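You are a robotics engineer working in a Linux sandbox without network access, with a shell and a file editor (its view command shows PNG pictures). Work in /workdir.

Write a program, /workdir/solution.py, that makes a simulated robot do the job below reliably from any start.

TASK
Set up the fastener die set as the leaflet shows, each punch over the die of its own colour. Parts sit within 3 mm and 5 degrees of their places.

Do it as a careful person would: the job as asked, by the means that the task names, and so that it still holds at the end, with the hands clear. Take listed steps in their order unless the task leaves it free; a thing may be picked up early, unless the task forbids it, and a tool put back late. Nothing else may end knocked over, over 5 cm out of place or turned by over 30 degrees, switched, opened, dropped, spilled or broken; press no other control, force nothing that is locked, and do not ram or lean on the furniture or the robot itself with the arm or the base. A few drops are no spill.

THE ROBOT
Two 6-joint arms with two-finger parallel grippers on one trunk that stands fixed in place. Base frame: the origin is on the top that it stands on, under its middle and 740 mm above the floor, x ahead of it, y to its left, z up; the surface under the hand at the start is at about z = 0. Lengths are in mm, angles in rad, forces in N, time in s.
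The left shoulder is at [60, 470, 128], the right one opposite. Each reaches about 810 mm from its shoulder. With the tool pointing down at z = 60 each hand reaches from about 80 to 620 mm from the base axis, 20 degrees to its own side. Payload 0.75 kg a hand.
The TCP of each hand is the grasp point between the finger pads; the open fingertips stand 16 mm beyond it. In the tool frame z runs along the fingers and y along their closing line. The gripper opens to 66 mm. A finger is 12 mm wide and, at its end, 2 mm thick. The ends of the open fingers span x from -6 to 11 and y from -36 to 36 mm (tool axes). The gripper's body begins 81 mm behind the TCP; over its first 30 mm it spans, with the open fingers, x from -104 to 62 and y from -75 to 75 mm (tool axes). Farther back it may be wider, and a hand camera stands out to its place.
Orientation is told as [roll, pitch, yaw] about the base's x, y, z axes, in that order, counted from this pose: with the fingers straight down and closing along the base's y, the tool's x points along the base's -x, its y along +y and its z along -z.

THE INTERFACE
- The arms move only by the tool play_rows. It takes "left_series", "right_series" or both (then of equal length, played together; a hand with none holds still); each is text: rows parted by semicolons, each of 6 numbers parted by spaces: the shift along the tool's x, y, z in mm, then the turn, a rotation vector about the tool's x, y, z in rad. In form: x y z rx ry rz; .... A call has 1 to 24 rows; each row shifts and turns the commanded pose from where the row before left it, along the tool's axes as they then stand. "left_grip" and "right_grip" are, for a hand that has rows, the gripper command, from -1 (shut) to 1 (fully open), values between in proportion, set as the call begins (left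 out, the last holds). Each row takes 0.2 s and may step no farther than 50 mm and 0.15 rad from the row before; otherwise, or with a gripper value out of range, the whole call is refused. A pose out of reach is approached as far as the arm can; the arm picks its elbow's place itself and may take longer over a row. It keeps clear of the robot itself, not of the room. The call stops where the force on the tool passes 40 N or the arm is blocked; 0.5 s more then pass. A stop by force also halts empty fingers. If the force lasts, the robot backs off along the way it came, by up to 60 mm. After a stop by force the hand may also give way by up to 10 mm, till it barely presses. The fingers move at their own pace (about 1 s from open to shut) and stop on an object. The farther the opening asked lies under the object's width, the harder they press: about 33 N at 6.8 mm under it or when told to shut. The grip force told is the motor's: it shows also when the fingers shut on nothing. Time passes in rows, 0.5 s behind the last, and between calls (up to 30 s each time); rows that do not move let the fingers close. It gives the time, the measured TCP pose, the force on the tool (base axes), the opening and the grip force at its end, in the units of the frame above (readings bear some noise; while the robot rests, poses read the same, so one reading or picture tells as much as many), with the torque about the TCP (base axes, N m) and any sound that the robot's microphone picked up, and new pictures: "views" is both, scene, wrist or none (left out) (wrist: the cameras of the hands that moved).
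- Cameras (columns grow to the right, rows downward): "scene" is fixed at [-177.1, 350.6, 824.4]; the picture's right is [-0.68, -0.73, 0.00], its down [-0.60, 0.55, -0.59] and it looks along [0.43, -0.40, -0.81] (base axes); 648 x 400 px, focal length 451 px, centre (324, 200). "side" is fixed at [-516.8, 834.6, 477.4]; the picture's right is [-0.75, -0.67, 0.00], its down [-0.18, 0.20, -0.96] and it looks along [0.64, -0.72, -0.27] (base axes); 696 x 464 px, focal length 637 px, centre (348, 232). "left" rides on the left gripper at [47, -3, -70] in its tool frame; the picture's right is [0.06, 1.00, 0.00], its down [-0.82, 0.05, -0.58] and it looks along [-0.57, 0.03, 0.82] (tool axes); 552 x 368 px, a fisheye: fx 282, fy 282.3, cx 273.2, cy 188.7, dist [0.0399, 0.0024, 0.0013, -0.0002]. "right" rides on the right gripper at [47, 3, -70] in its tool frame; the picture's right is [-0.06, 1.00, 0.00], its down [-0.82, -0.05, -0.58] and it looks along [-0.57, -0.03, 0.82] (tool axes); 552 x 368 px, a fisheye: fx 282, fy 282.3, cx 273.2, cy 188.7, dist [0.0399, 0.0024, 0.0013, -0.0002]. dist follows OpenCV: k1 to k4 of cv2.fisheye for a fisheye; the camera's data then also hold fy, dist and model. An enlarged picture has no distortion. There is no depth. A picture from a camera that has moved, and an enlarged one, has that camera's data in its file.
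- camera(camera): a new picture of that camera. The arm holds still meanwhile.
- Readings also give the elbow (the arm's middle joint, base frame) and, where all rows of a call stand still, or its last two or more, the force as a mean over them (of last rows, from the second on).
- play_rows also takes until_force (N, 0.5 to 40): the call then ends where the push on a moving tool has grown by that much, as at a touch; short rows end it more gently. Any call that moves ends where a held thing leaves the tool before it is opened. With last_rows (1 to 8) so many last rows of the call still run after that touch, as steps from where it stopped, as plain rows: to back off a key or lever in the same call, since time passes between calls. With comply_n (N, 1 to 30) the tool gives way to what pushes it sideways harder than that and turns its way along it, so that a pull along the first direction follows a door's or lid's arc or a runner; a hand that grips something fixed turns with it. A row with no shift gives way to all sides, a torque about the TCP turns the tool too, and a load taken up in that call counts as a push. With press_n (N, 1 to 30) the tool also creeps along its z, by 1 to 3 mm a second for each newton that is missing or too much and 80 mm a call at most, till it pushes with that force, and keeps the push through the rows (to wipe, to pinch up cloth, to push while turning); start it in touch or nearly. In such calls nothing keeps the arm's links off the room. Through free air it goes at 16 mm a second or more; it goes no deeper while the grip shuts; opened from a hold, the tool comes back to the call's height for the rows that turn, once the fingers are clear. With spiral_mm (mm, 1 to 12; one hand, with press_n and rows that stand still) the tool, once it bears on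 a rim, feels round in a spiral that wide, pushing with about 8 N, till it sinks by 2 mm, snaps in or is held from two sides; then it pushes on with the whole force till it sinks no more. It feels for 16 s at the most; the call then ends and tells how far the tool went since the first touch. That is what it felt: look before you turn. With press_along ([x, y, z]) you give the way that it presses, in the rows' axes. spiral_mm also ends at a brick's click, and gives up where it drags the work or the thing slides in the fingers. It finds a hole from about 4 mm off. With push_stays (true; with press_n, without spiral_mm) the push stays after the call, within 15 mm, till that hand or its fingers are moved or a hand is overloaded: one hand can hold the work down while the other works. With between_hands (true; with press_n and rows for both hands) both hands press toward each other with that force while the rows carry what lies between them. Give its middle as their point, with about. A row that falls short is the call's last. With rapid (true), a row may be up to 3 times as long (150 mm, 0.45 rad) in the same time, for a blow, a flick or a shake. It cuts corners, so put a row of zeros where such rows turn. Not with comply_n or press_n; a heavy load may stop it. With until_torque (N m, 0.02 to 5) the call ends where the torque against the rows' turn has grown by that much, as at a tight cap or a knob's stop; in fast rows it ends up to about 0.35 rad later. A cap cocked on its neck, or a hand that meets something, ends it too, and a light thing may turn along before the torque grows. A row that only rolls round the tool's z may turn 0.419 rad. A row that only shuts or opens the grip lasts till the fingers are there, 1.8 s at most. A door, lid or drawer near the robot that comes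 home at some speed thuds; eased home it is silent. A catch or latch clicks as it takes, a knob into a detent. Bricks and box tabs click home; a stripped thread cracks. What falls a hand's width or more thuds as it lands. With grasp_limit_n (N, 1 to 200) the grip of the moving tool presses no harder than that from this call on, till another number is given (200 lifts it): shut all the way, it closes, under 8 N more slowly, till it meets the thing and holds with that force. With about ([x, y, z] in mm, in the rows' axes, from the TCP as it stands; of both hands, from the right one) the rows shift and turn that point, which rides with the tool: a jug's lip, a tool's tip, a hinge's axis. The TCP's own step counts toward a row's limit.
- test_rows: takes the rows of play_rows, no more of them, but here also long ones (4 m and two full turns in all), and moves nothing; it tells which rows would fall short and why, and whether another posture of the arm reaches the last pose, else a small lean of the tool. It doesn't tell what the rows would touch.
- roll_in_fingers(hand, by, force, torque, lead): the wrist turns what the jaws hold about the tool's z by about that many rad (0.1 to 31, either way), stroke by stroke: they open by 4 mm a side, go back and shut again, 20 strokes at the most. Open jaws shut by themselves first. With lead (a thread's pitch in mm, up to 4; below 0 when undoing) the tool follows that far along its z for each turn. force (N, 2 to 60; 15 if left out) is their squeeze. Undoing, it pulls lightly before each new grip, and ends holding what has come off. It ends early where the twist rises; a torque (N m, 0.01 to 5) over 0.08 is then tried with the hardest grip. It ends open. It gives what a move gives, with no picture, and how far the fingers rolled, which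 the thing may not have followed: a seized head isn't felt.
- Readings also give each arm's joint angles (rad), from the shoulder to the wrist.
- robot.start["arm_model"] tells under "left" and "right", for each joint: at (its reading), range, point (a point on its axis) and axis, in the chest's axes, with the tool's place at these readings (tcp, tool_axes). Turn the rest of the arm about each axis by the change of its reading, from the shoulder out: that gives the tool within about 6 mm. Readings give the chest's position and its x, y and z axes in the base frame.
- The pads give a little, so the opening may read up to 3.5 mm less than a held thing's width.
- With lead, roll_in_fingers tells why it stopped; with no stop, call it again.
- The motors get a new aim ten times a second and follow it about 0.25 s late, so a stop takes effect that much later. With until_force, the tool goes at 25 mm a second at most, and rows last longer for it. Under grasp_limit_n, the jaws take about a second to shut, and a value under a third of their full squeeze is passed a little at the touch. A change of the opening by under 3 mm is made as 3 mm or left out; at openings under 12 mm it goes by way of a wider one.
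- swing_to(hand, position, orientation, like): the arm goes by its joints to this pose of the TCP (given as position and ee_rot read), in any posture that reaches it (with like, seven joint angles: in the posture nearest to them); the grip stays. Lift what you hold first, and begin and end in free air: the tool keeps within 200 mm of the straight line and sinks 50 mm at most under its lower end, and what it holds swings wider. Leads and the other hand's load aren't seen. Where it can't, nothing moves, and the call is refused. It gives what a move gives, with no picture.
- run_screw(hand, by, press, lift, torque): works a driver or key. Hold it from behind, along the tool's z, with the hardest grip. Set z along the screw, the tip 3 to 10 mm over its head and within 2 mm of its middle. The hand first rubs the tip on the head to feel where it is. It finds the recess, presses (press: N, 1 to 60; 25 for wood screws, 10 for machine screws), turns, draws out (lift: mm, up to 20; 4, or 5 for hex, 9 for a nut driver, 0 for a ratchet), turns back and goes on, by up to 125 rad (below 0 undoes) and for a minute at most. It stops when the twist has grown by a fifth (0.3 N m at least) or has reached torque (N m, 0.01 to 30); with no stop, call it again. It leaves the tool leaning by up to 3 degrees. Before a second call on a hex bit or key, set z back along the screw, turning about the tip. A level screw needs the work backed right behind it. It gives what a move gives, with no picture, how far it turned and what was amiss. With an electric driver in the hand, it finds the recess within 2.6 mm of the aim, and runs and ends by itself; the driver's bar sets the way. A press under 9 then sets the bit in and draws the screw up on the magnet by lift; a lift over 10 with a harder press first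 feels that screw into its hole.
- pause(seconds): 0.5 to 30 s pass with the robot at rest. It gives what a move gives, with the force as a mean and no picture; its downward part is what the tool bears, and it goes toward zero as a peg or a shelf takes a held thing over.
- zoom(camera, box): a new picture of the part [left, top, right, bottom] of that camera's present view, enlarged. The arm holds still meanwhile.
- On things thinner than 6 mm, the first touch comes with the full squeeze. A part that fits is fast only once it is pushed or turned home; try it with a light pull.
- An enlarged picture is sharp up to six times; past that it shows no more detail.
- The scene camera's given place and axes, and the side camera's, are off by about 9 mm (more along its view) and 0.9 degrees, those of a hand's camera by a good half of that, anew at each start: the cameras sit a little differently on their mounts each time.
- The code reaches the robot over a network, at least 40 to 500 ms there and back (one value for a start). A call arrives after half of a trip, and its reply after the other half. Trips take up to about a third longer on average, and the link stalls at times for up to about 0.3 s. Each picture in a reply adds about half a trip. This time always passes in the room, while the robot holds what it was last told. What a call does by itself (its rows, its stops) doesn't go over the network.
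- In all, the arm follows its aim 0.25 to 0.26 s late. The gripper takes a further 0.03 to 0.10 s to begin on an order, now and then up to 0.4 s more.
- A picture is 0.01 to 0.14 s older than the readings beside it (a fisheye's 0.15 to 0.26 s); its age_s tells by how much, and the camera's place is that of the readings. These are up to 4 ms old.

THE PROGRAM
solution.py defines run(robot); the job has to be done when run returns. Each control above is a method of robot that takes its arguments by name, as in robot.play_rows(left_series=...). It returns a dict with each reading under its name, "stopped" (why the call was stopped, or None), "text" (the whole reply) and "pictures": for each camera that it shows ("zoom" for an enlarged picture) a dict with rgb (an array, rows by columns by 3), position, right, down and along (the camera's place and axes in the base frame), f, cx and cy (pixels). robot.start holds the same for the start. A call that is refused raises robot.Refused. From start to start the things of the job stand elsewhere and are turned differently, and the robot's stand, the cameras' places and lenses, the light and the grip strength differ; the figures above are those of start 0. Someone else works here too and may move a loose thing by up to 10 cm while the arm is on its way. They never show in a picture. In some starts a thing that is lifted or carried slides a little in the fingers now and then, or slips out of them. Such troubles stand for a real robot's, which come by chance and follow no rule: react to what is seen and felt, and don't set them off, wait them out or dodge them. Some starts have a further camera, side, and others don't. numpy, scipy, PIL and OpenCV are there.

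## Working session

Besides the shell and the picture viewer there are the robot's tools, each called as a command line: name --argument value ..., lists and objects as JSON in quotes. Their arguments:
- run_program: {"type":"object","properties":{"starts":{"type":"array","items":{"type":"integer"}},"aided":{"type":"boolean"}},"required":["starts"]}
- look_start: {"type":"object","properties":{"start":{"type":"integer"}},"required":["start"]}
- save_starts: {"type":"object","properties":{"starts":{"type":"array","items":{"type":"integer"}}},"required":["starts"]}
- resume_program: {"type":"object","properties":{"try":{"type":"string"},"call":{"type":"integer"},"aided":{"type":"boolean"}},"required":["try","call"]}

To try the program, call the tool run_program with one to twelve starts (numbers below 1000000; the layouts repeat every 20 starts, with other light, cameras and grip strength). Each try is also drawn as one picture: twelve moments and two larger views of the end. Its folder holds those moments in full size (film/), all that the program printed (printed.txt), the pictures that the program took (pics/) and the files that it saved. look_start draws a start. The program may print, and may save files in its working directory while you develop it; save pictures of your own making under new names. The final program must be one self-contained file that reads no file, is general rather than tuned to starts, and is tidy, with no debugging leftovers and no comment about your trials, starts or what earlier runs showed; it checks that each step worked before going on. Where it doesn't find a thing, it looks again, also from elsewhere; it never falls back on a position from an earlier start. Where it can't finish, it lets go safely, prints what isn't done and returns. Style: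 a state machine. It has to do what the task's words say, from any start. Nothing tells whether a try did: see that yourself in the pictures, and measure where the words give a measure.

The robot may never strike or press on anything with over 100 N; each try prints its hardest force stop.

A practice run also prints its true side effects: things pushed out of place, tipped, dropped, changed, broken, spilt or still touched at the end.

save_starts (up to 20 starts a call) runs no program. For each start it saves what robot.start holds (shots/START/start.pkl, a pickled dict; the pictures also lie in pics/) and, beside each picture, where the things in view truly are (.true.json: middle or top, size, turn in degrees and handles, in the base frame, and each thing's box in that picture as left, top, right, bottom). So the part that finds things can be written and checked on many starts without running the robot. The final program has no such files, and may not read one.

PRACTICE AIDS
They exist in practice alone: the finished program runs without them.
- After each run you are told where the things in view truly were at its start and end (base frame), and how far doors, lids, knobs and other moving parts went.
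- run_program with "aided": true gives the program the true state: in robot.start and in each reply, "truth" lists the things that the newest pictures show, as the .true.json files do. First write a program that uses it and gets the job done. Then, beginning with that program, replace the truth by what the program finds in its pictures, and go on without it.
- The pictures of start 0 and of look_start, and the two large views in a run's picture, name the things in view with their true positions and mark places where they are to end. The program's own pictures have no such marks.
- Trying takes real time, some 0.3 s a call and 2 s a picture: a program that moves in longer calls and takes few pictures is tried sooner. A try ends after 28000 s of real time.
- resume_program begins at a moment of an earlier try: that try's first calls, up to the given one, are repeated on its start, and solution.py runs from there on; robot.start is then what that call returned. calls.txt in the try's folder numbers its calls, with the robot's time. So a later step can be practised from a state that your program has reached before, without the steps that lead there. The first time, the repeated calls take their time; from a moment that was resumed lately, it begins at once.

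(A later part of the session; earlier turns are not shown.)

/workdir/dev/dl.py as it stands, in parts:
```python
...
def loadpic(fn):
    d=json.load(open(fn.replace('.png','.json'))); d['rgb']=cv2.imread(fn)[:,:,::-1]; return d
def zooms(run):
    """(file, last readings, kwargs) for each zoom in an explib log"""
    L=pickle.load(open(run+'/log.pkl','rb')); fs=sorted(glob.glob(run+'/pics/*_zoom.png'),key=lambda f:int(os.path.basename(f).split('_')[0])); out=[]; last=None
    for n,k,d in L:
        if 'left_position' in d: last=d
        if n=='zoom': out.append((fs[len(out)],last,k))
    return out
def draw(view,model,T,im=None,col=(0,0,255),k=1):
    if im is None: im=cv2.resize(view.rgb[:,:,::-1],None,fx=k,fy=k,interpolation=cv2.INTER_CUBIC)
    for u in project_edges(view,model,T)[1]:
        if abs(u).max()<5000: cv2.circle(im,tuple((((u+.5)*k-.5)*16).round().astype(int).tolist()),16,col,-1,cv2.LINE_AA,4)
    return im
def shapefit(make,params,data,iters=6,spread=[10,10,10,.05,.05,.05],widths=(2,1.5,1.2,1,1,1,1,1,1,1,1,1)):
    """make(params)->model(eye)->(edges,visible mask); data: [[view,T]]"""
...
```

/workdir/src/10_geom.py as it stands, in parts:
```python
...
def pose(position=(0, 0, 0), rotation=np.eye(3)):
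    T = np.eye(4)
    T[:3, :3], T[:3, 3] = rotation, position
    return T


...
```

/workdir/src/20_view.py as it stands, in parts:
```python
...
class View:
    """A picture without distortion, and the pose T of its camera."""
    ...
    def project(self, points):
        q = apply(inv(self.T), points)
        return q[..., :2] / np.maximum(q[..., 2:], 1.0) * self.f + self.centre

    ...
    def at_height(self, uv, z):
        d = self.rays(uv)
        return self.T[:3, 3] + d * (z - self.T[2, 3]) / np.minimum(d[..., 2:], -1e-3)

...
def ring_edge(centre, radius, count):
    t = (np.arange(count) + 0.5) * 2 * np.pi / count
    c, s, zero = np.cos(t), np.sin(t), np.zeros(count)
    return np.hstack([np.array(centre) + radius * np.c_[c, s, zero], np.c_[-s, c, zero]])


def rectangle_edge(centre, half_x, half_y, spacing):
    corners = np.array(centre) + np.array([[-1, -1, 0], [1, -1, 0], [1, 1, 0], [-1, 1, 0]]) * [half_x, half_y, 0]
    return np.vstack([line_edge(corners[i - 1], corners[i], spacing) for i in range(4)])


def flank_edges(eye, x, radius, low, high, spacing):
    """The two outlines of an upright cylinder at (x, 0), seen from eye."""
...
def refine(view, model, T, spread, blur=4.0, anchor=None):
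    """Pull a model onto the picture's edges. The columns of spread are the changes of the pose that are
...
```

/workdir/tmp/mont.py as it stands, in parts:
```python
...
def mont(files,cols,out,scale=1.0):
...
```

View /workdir/start0/pics/000_scene.png

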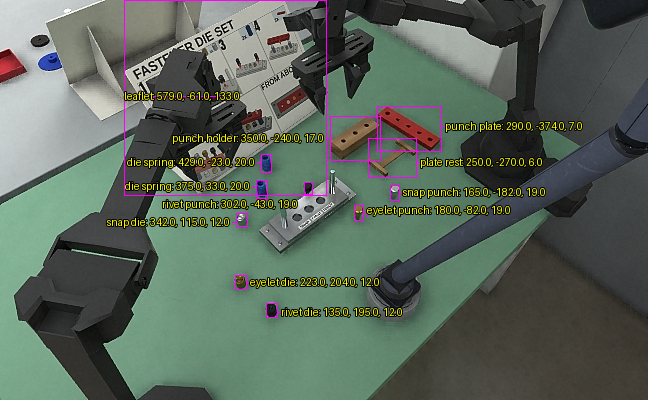

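```bash
cd /workdir && ls runs/005_start0 runs/005_start0/pics | head -80; ls shots/0 shots/0/pics; cat shots/0/pics/*scene*.true.json | head -c 3000; cat tmp/mont.py; cat dev/cam.py
```

```text
runs/005_start0:
calls.txt
film
film.png
log.pkl
pics
printed.txt
solution.py

runs/005_start0/pics:
000_left.json
000_left.png
000_right.json
000_right.png
000_scene.json
000_scene.png
000_side.json
000_side.png
002_zoom.json
002_zoom.png
003_zoom.json
003_zoom.png
006_zoom.json
006_zoom.png
007_zoom.json
007_zoom.png
009_zoom.json
009_zoom.png
010_zoom.json
010_zoom.png
013_zoom.json
013_zoom.png
015_zoom.json
015_zoom.png
017_zoom.json
017_zoom.png
020_zoom.json
020_zoom.png
022_zoom.json
022_zoom.png
067_zoom.json
067_zoom.png
073_zoom.json
073_zoom.png
079_zoom.json
079_zoom.png
085_zoom.json
085_zoom.png
093_zoom.json
093_zoom.png
099_zoom.json
099_zoom.png
104_zoom.json
104_zoom.png
110_zoom.json
110_zoom.png
shots/0:
pics
start.pkl

shots/0/pics:
000_left.json
000_left.png
000_left.true.json
000_right.json
000_right.png
000_right.true.json
000_scene.json
000_scene.png
000_scene.true.json
000_side.json
000_side.png
000_side.true.json
{"time_s": 0.0, "things": [{"name": "snap die", "centre": [342.0, 115.0, 12.0], "size": [20.0, 20.0, 24.0], "yaw": -156.0, "tilt": 0, "foot_top_z": [0.0, 24.0], "box": [236, 213, 247, 226]}, {"name": "snap punch", "centre": [165.0, -182.0, 19.0], "size": [19.0, 19.0, 38.0], "yaw": -144.0, "tilt": 0, "foot_top_z": [0.0, 39.0], "box": [390, 185, 399, 200]}, {"name": "eyelet die", "centre": [223.0, 204.0, 12.0], "size": [20.0, 20.0, 24.0], "yaw": -29.0, "tilt": 0, "foot_top_z": [0.0, 24.0], "box": [235, 275, 246, 289]}, {"name": "eyelet punch", "centre": [180.0, -82.0, 19.0], "size": [19.0, 19.0, 38.0], "yaw": 115.0, "tilt": 0, "foot_top_z": [0.0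, 39.0], "box": [354, 205, 363, 220]}, {"name": "rivet die", "centre": [135.0, 195.0, 12.0], "size": [20.0, 20.0, 24.0], "yaw": 144.0, "tilt": 0, "foot_top_z": [0.0, 24.0], "box": [266, 303, 277, 317]}, {"name": "rivet punch", "centre": [302.0, -43.0, 19.0], "size": [19.0, 19.0, 38.0], "yaw": -101.0, "tilt": 0, "foot_top_z": [0.0, 39.0], "box": [304, 182, 312, 194]}, {"name": "die spring", "centre": [429.0, -23.0, 20.0], "size": [22.0, 22.0, 40.0], "yaw": -78.0, "tilt": 0, "foot_top_z": [0.0, 40.0], "box": [261, 154, 271, 172]}, {"name": "die spring", "centre": [375.0, 33.0, 20.0], "size": [22.0, 22.0, 40.0], "yaw": -158.0, "tilt": 0, "foot_top_z": [0.0, 40.0], "box": [256, 180, 267, 198]}, {"name": "punch plate", "centre": [290.0, -374.0, 7.0], "size": [172.0, 42.0, 14.0], "yaw": 4.0, "tilt": 0, "foot_top_z": [0.0, 14.0], "box": [377, 106, 441, 151]}, {"name": "punch holder", "centre": [350.0, -240.0, 17.0], "size": [130.0, 44.0, 34.0], "yaw": -90.0, "tilt": 0, "foot_top_z": [0.0, 34.0], "box": [330, 116, 380, 160]}, {"name": "plate rest", "centre": [250.0, -270.0, 6.0], "size": [110.0, 60.0, 12.0], "yaw": -90.0, "tilt": 0, "foot_top_z": [0.0, 12.0], "box": [368, 138, 416, 177]}, {"name": "leaflet", "centre": [579.0, -61.0, 133.0], "size": [420.0, 193.0, 265.0], "yaw": -86.0, "tilt": 0, "foot_top_z": [0.0, 265.0], "box": [124, 0, 326, 195]}]}import cv2,numpy as np,sys
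def mont(files,cols,out,scale=1.0):
    ims=[cv2.imread(f) if isinstance(f,str) else f for f in files]
    if scale!=1: ims=[cv2.resize(i,None,fx=scale,fy=scale,interpolation=cv2.INTER_AREA if scale<1 else cv2.INTER_CUBIC) for i in ims]
    h=max(i.shape[0] for i in ims);w=max(i.shape[1] for i in ims)
    rows=(len(ims)+cols-1)//cols
    M=np.zeros((rows*h,cols*w,3),np.uint8)
    for k,i in enumerate(ims):
        M[(k//cols)*h:(k//cols)*h+i.shape[0],(k%cols)*w:(k%cols)*w+i.shape[1]]=i
        cv2.putText(M,str(k),((k%cols)*w+3,(k//cols)*h+15),0,0.5,(0,255,255),1)
    cv2.imwrite(out,M)
if __name__=='__main__':
    mont(sys.argv[4:],int(sys.argv[2]),sys.argv[1],float(sys.argv[3]))
import numpy as np, cv2, json
class Cam:
    def __init__(s,fn):
        d=json.load(open(fn.replace('.png','.json'))); s.d=d
        s.im=cv2.imread(fn); s.p=np.array(d['position']); s.R=np.array([d['right'],d['down'],d['along']]).T
        u,_,v=np.linalg.svd(s.R); s.R=u@v
        s.f,s.c=d['f'],np.array([d['cx'],d['cy']])-0.5
    def proj(s,P):
        q=(np.asarray(P,float)-s.p)@s.R
        return q[...,:2]/q[...,2:]*s.f+s.c
    def ray(s,uv):
        uv=np.asarray(uv,float); n=(uv-s.c)/s.f
        return np.concatenate([n,np.ones(n.shape[:-1]+(1,))],-1)@s.R.T
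    def atz(s,uv,z):
        d=s.ray(uv); return s.p+d*((z-s.p[2])/d[...,2:])
    def rect(s,c,yaw,z,w,h,k):
        X,Y=np.meshgrid((np.arange(w*k)-w*k/2)/k,-(np.arange(h*k)-h*k/2)/k)
        ca,sa=np.cos(yaw),np.sin(yaw)
        P=np.stack([c[0]+ca*X-sa*Y,c[1]+sa*X+ca*Y,X*0+z],-1)
        uv=s.proj(P).astype(np.float32)
        return cv2.remap(s.im,uv[...,0],uv[...,1],cv2.INTER_CUBIC)
def grid(im,k,step=10):
    h,w=im.shape[:2]
    for x in range(-200,201,step):
        u=int(w/2+x*k); cv2.line(im,(u,0),(u,12),(0,0,255)); cv2.putText(im,str(x),(u-10,24),0,0.35,(0,0,255))
        v=int(h/2-x*k); cv2.line(im,(0,v),(12,v),(0,0,255)); cv2.putText(im,str(x),(14,v+4),0,0.35,(0,0,255))
        for y in range(-200,201,step): cv2.circle(im,(u,int(h/2-y*k)),1,(0,0,255),-1)
    return im
```

```bash
cd /workdir && python tmp/mont.py tmp/m0.png 4 0.8 runs/005_start0/pics/{067,073,079,085,093,099,104,110}_zoom.png; cat runs/005_start0/pics/067_zoom.json; python - <<'E'
import pickle
s=pickle.load(open('shots/0/start.pkl','rb'))
print(s.keys()); print(s['arm_model']); print({k:v for k,v in s['pictures']['left'].items() if k!='rgb'})
print(s['text'])
E
```

```text
{"position": [309.6, 150.2, 143.7], "right": [0.7408, 0.6718, 0.0007], "down": [0.5534, -0.6108, 0.5663], "along": [0.3809, -0.4191, -0.8242], "f": 1433.3, "cx": 277.1, "cy": 672.2, "age_s": 0.214}dict_keys(['stopped', 'text', 't', 'left_position', 'left_ee_rot', 'left_force', 'left_torque', 'left_opening', 'left_grip_force', 'left_joint angles', 'left_elbow', 'right_position', 'right_ee_rot', 'right_force', 'right_torque', 'right_opening', 'right_grip_force', 'right_joint angles', 'right_elbow', 'chest position', 'chest axes', 'pictures', 'arm_model'])
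{'left': {'at': [0.88279, 0.17471, 0.0, 1.27566, 0.00105, 1.71548, 0.87738], 'range': [[-3.05433, 3.05433], [-1.81514, 1.22173], [0.0, 0.0], [0.03491, 3.10669], [-3.05433, 3.05433], [-1.8326, 2.19911], [-3.05433, 3.05433]], 'point': [[60.0, 470.0, -48.0], [60.0, 470.0, 0.0], [60.0, 470.0, 0.0], [130.3, 384.4, 285.1], [256.4, 231.0, 309.1], [319.5, 154.3, 321.2], [317.8, 156.2, 216.4]], 'axis': [[0.0, 0.0, -1.0], [0.7725, 0.635, 0.0], [0.0, 0.0, 0.0], [0.7725, 0.635, 0.0], [-0.6304, 0.7669, -0.1201], [0.7726, 0.6349, -0.0011], [0.0162, -0.018, 0.9997]], 'slides': [False, False, False, False, False, False, False], 'tcp': [316.3, 157.9, 121.5], 'tool_axes': [[-0.9999, 0.0047, 0.0155], [0.005, 0.9998, 0.0179], [-0.0154, 0.018, -0.9997]]}, 'right': {'at': [1.06029, 0.33982, 0.0, 0.92677, 0.00122, 1.89805, 1.05226], 'range': [[-3.05433, 3.05433], [-1.81514, 1.22173], [0.0, 0.0], [0.03491, 3.10669], [-3.05433, 3.05433], [-1.8326, 2.19911], [-3.05433, 3.05433]], 'point': [[60.0, -470.0, -48.0], [60.0, -470.0, 0.0], [60.0, -470.0, 0.0], [136.3, -333.8, 263.0], [229.5, -167.3, 322.9], [276.1, -84.0, 352.9], [274.8, -86.1, 248.1]], 'axis': [[0.0, 0.0, 1.0], [-0.8725, 0.4886, 0.0], [0.0, 0.0, 0.0], [-0.8725, 0.4886, 0.0], [0.4661, 0.8325, 0.2995], [-0.8727, 0.4882, 0.0012], [-0.0123, -0.0196, -0.9997]], 'slides': [False, False, False, False, False, False, False], 'tcp': [273.7, -87.9, 153.2], 'tool_axes': [[-0.9999, -0.0076, 0.0117], [-0.0078, 0.9998, -0.0195], [-0.0115, -0.0196, -0.9997]]}}
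{'position': array([270.6, 153.7, 320.7]), 'right': array([-0.0538,  0.9983,  0.0194]), 'down': array([0.8259, 0.0335, 0.5627]), 'along': array([ 0.5611,  0.0463, -0.8264]), 'f': 282.0, 'cx': 273.2, 'cy': 188.7, 'fy': 282.3, 'dist': array([ 0.0399,  0.0024,  0.0013, -0.0002]), 'model': 'fisheye', 'age_s': 0.205}
t: 0.0
left_position: [316.1, 157.8, 249.6]
left_ee_rot: [0.017, 0.016, -0.005]
left_force: [0.0, 0.1, 0.2]
left_torque: [0.0, -0.04, -0.02]
left_opening: 66.0
left_grip_force: 0.1
left_joint angles: [0.883, 0.175, 0.0, 1.276, 0.002, 1.716, 0.878]
left_elbow: [130.1, 384.0, 413.0]
right_position: [273.6, -88.0, 281.1]
right_ee_rot: [-0.019, 0.012, 0.007]
right_force: [0.4, 0.5, 0.4]
right_torque: [0.0, -0.01, 0.05]
right_opening: 66.0
right_grip_force: 0.1
right_joint angles: [1.061, 0.34, 0.0, 0.927, 0.002, 1.899, 1.052]
right_elbow: [136.1, -334.1, 391.1]
chest position: [-0.1, -0.0, 127.8]
chest axes: [[1.0, -0.0002, 0.0], [0.0002, 1.0, 0.0], [0.0, 0.0, 1.0]]
```

View /workdir/tmp/m0.png

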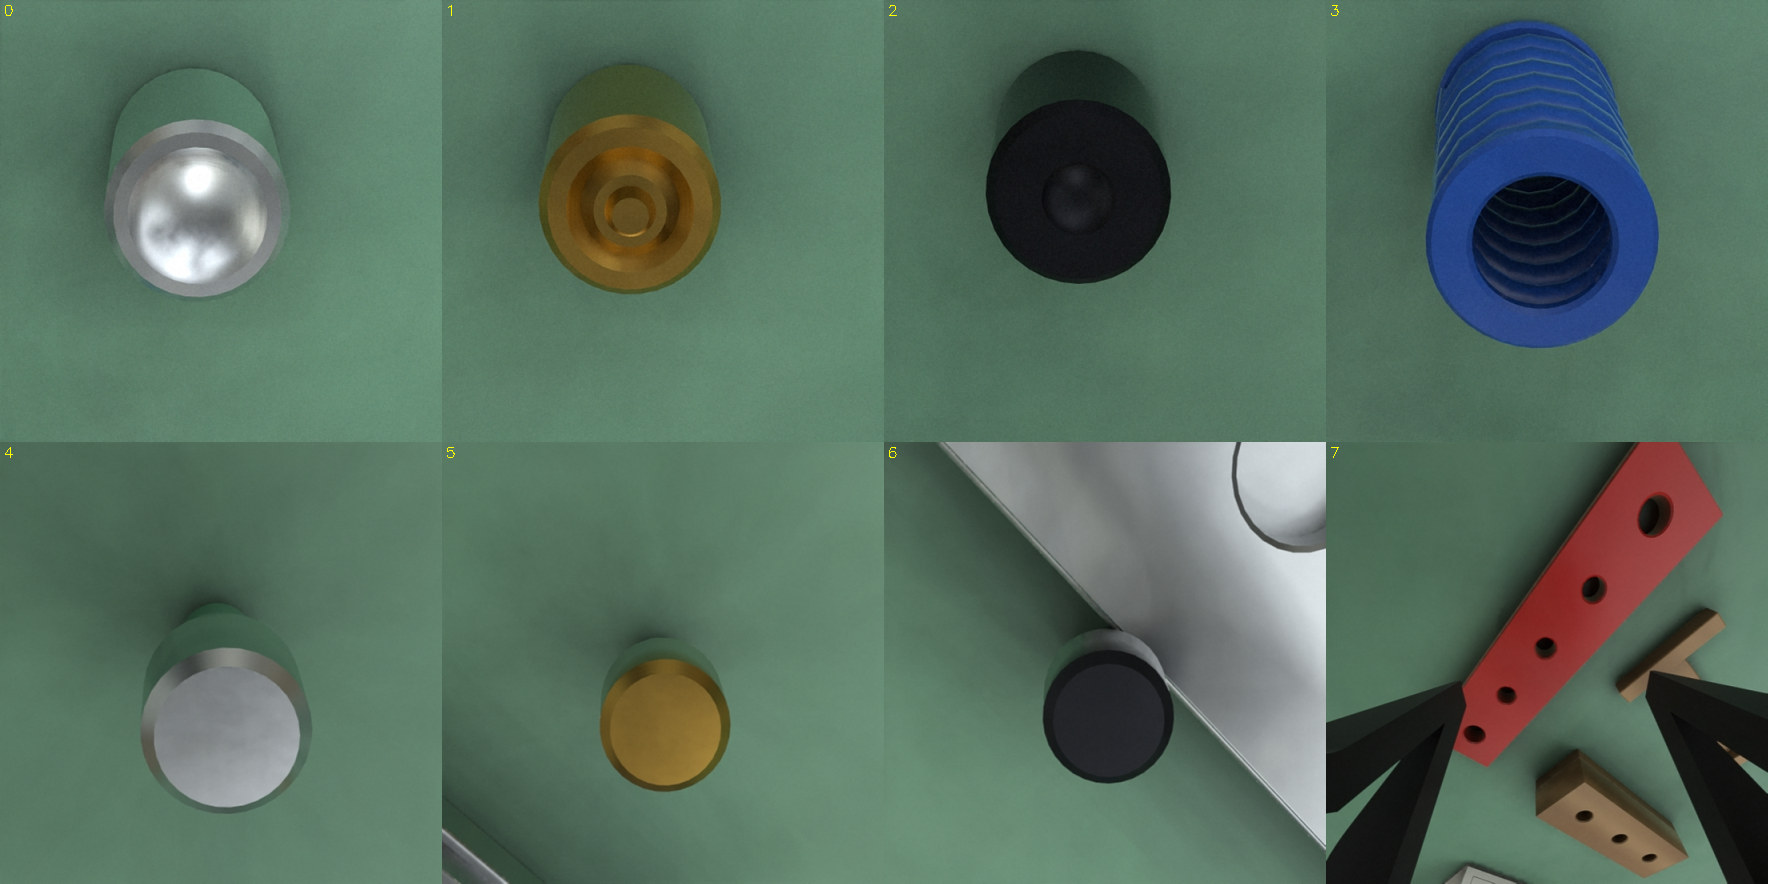

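```bash
cd /workdir && cat > tmp/a.py <<'E'
exec(open('/workdir/dev/dl.py').read())
ims=[]
for s,c in ((0,'side'),(1,'side'),(3,'side'),(5,'side'),(1,'scene'),(4,'scene')):
    v=View(loadpic(f'shots/{s}/pics/000_{c}.png')); im=v.rgb[:,:,::-1].copy()
    for z in range(0,801,100):
        for x in (0,-100):
            u=v.project([x,0,z]); cv2.circle(im,tuple(u.round().astype(int).tolist()),2,(0,0,255) if x==0 else (255,255,0),-1)
    ims.append(im); print(s,c,v.T[:3,3])
mont(ims,3,'tmp/m0.png',0.9)
E
python tmp/a.py
```

```text
0 side [-516.8  834.6  477.4]
1 side [181.8 839.3 481. ]
3 side [ 513.  -976.9  415.2]
5 side [ 752.  1041.4  407.6]
1 scene [935.1 178.1 789.4]
4 scene [852.8 -24.6 804.9]
```

View /workdir/tmp/m0.png

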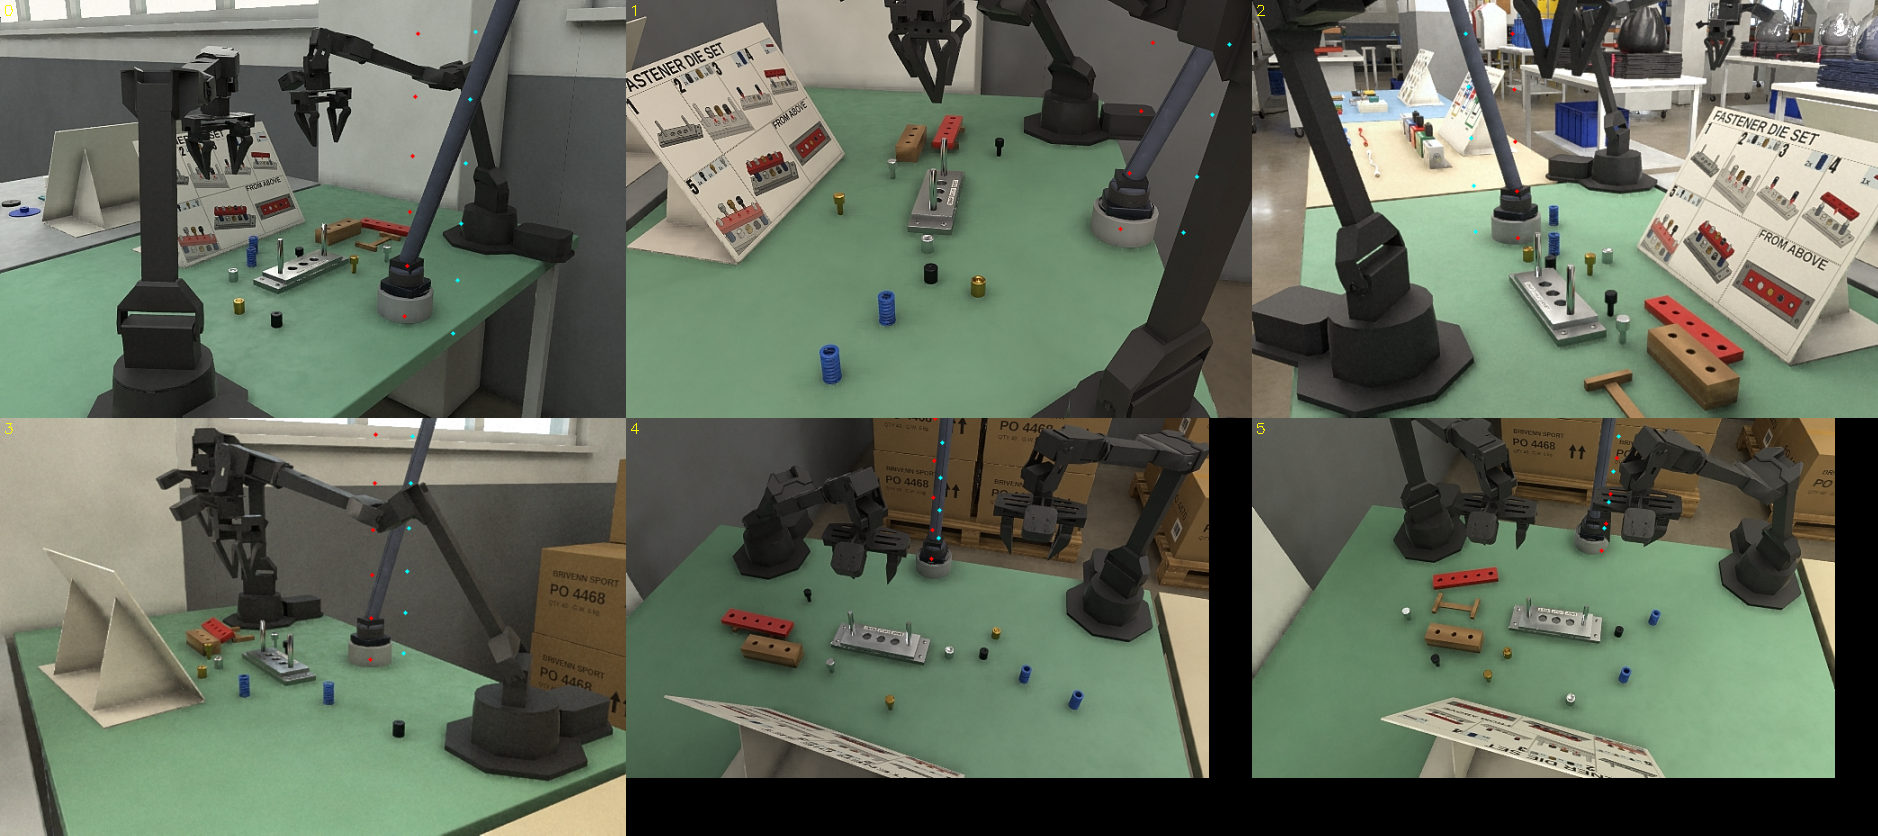

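```bash
cd /workdir
cat > tmp/a.py <<'E'
exec(open('/workdir/dev/dl.py').read())
M=pickle.load(open('tmp/mounts.pkl','rb')); print(M.keys() if hasattr(M,'keys') else type(M))
Z=zooms('runs/005_start0')
ims=[]
def mk(H):
    def make(p):
        def m(eye):
            e=[ring_edge((0,0,H),p['r1'],40),ring_edge((0,0,H-p['c']),R,40),flank_edges(eye,0,R,p['low'],H-p['c'],(H-p['c']-p['low'])/8.5),ring_edge((0,0,p['low']),R,40)]
            k=[np.ones(len(x),bool) for x in e]
            k[3]=(e[3][:,:2]*(eye-e[3][:,:3])[:,:2]).sum(1)>0
            if 'r2' in p: e.append(ring_edge((0,0,H),p['r2'],30)); k.append(np.ones(30,bool))
            return np.vstack(e),np.concatenate(k)
        return m
    return make
for i,uv,H,R,p in((11,(247,263),24,10,dict(r1=9,c=1,low=1,r2=7.5)),(12,(235,259),24,10,dict(r1=9,c=1,low=1,r2=7)),(13,(243,242),24,10,dict(r1=9,c=1,low=1,r2=4)),(14,(270,299),40,11,dict(r1=10.6,c=.4,low=0.4,r2=7)),(15,(283,367),38.5,9.5,dict(r1=8,c=1.5,low=23)),(16,(279,358),38.5,9.5,dict(r1=8,c=1.5,low=23)),(17,(281,346),38.5,9.5,dict(r1=8,c=1.5,low=23))):
    v=View(loadpic(Z[i][0])); c=v.at_height(uv,H); T=pose(c-H*EZ)
    make=mk(H)
    vis=lambda eye:(lambda e,k:e[k])(*make(p)(eye))
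    T=refine(v,vis,T,[5,5,5,.05,.05,.001],8).T
    d=[[v,T]]; p=shapefit(make,p,d,spread=[5,5,5,.05,.05,.001],widths=(4,3,2,1.5,1,1))
    print(d[0][1][:3,3],d[0][1][:3,2])
    ims.append(draw(v,vis,d[0][1]))
v=View(loadpic(Z[18][0]))
def make(p):
    def m(eye):
        e=np.vstack([rectangle_edge((0,0,14),p['hx'],p['hy'],4)]+[ring_edge((x,0,14),p['a'] if abs(x)<50 else p['b'],24) for x in(-68,-34,0,34,68)]+[ring_edge((x,0,13),p['a2'] if abs(x)<50 else p['b2'],24) for x in(-68,-34,0,34,68)])
        return e,np.ones(len(e),bool)
    return m
p=dict(hx=86,hy=21,a=6.5,b=7.5,a2=5.5,b2=6.5)
a,b=v.at_height((411,90),14),v.at_height((185,365),14); T=pose((a+b)/2-14*EZ,rot(EZ*np.arctan2(*(b-a)[1::-1])))
vis=lambda eye:make(p)(eye)[0]
T=refine(v,vis,T,[5,5,5,.05,.05,.05],6).T
d=[[v,T]]; p=shapefit(make,p,d); ims.append(draw(v,vis,d[0][1]))
mont(ims,4,'tmp/m0.png',0.85)
for s in (2,11,15,6,8,12,19):
    for t in json.load(open(f'shots/{s}/pics/000_scene.true.json'))['things']+json.load(open(f'shots/{s}/pics/000_side.true.json'))['things']:
        if 'punch' in t['name'][-5:] and (t['tilt']>1 or t['centre'][2]!=19): print(s,t['name'],t['centre'],t['tilt'],t['foot_top_z'])
E
python tmp/a.py
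```

```text
dict_keys([(0, 'left'), (0, 'right'), (20, 'left'), (20, 'right'), (40, 'left'), (40, 'right')])
0.827 {'r1': 8.98, 'c': 1.04, 'low': 1.16, 'r2': 7.44}
[334.71 117.52  -0.84] [0.03 0.02 1.  ]
0.847 {'r1': 9.0, 'c': 1.1, 'low': 0.72, 'r2': 6.96}
[214.67 206.1   -1.25] [0.03 0.01 1.  ]
0.786 {'r1': 9.02, 'c': 1.02, 'low': 0.9, 'r2': 3.98}
[126.63 198.82  -0.51] [0.04 0.   1.  ]
0.545 {'r1': 10.86, 'c': 0.69, 'low': 1.88, 'r2': 7.16}
[370.26  35.53  -2.4 ] [0.   0.04 1.  ]
0.893 {'r1': 8.0, 'c': 1.59, 'low': 23.39}
[ 167.15 -180.11   -5.56] [-0.04  0.    1.  ]
0.875 {'r1': 8.02, 'c': 1.77, 'low': 22.23}
[183.96 -78.95  -6.45] [-0.05 -0.01  1.  ]
0.895 {'r1': 8.04, 'c': 1.61, 'low': 23.11}
[304.7  -41.53  -6.75] [-0.04  0.01  1.  ]
0.816 {'hx': 85.65, 'hy': 21.12, 'a': 4.96, 'b': 6.54, 'a2': 4.96, 'b2': 6.17}
2 eyelet punch [88.0, 6.0, 16.0] 46 [-6.0, 37.0]
2 eyelet punch [88.0, 6.0, 16.0] 46 [-6.0, 37.0]
11 eyelet punch [156.0, -132.0, 19.0] 180 [0.0, 39.0]
11 eyelet punch [156.0, -132.0, 19.0] 180 [0.0, 39.0]
15 snap punch [261.0, -334.0, 9.0] 90 [-2.0, 21.0]
15 eyelet punch [215.0, 75.0, 31.0] 0 [12.0, 51.0]
15 snap punch [261.0, -334.0, 9.0] 90 [-2.0, 21.0]
15 eyelet punch [215.0, 75.0, 31.0] 0 [12.0, 51.0]
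6 eyelet punch [246.0, -262.0, 31.0] 0 [12.0, 51.0]
6 eyelet punch [246.0, -262.0, 31.0] 0 [12.0, 51.0]
8 eyelet punch [110.0, 23.0, 31.0] 0 [12.0, 51.0]
8 eyelet punch [110.0, 23.0, 31.0] 0 [12.0, 51.0]
12 rivet punch [314.0, -159.0, 31.0] 0 [12.0, 51.0]
12 rivet punch [314.0, -159.0, 31.0] 0 [12.0, 51.0]
19 snap punch [146.0, -293.0, 24.0] 0 [5.0, 44.0]
19 snap punch [146.0, -293.0, 24.0] 0 [5.0, 44.0]
```

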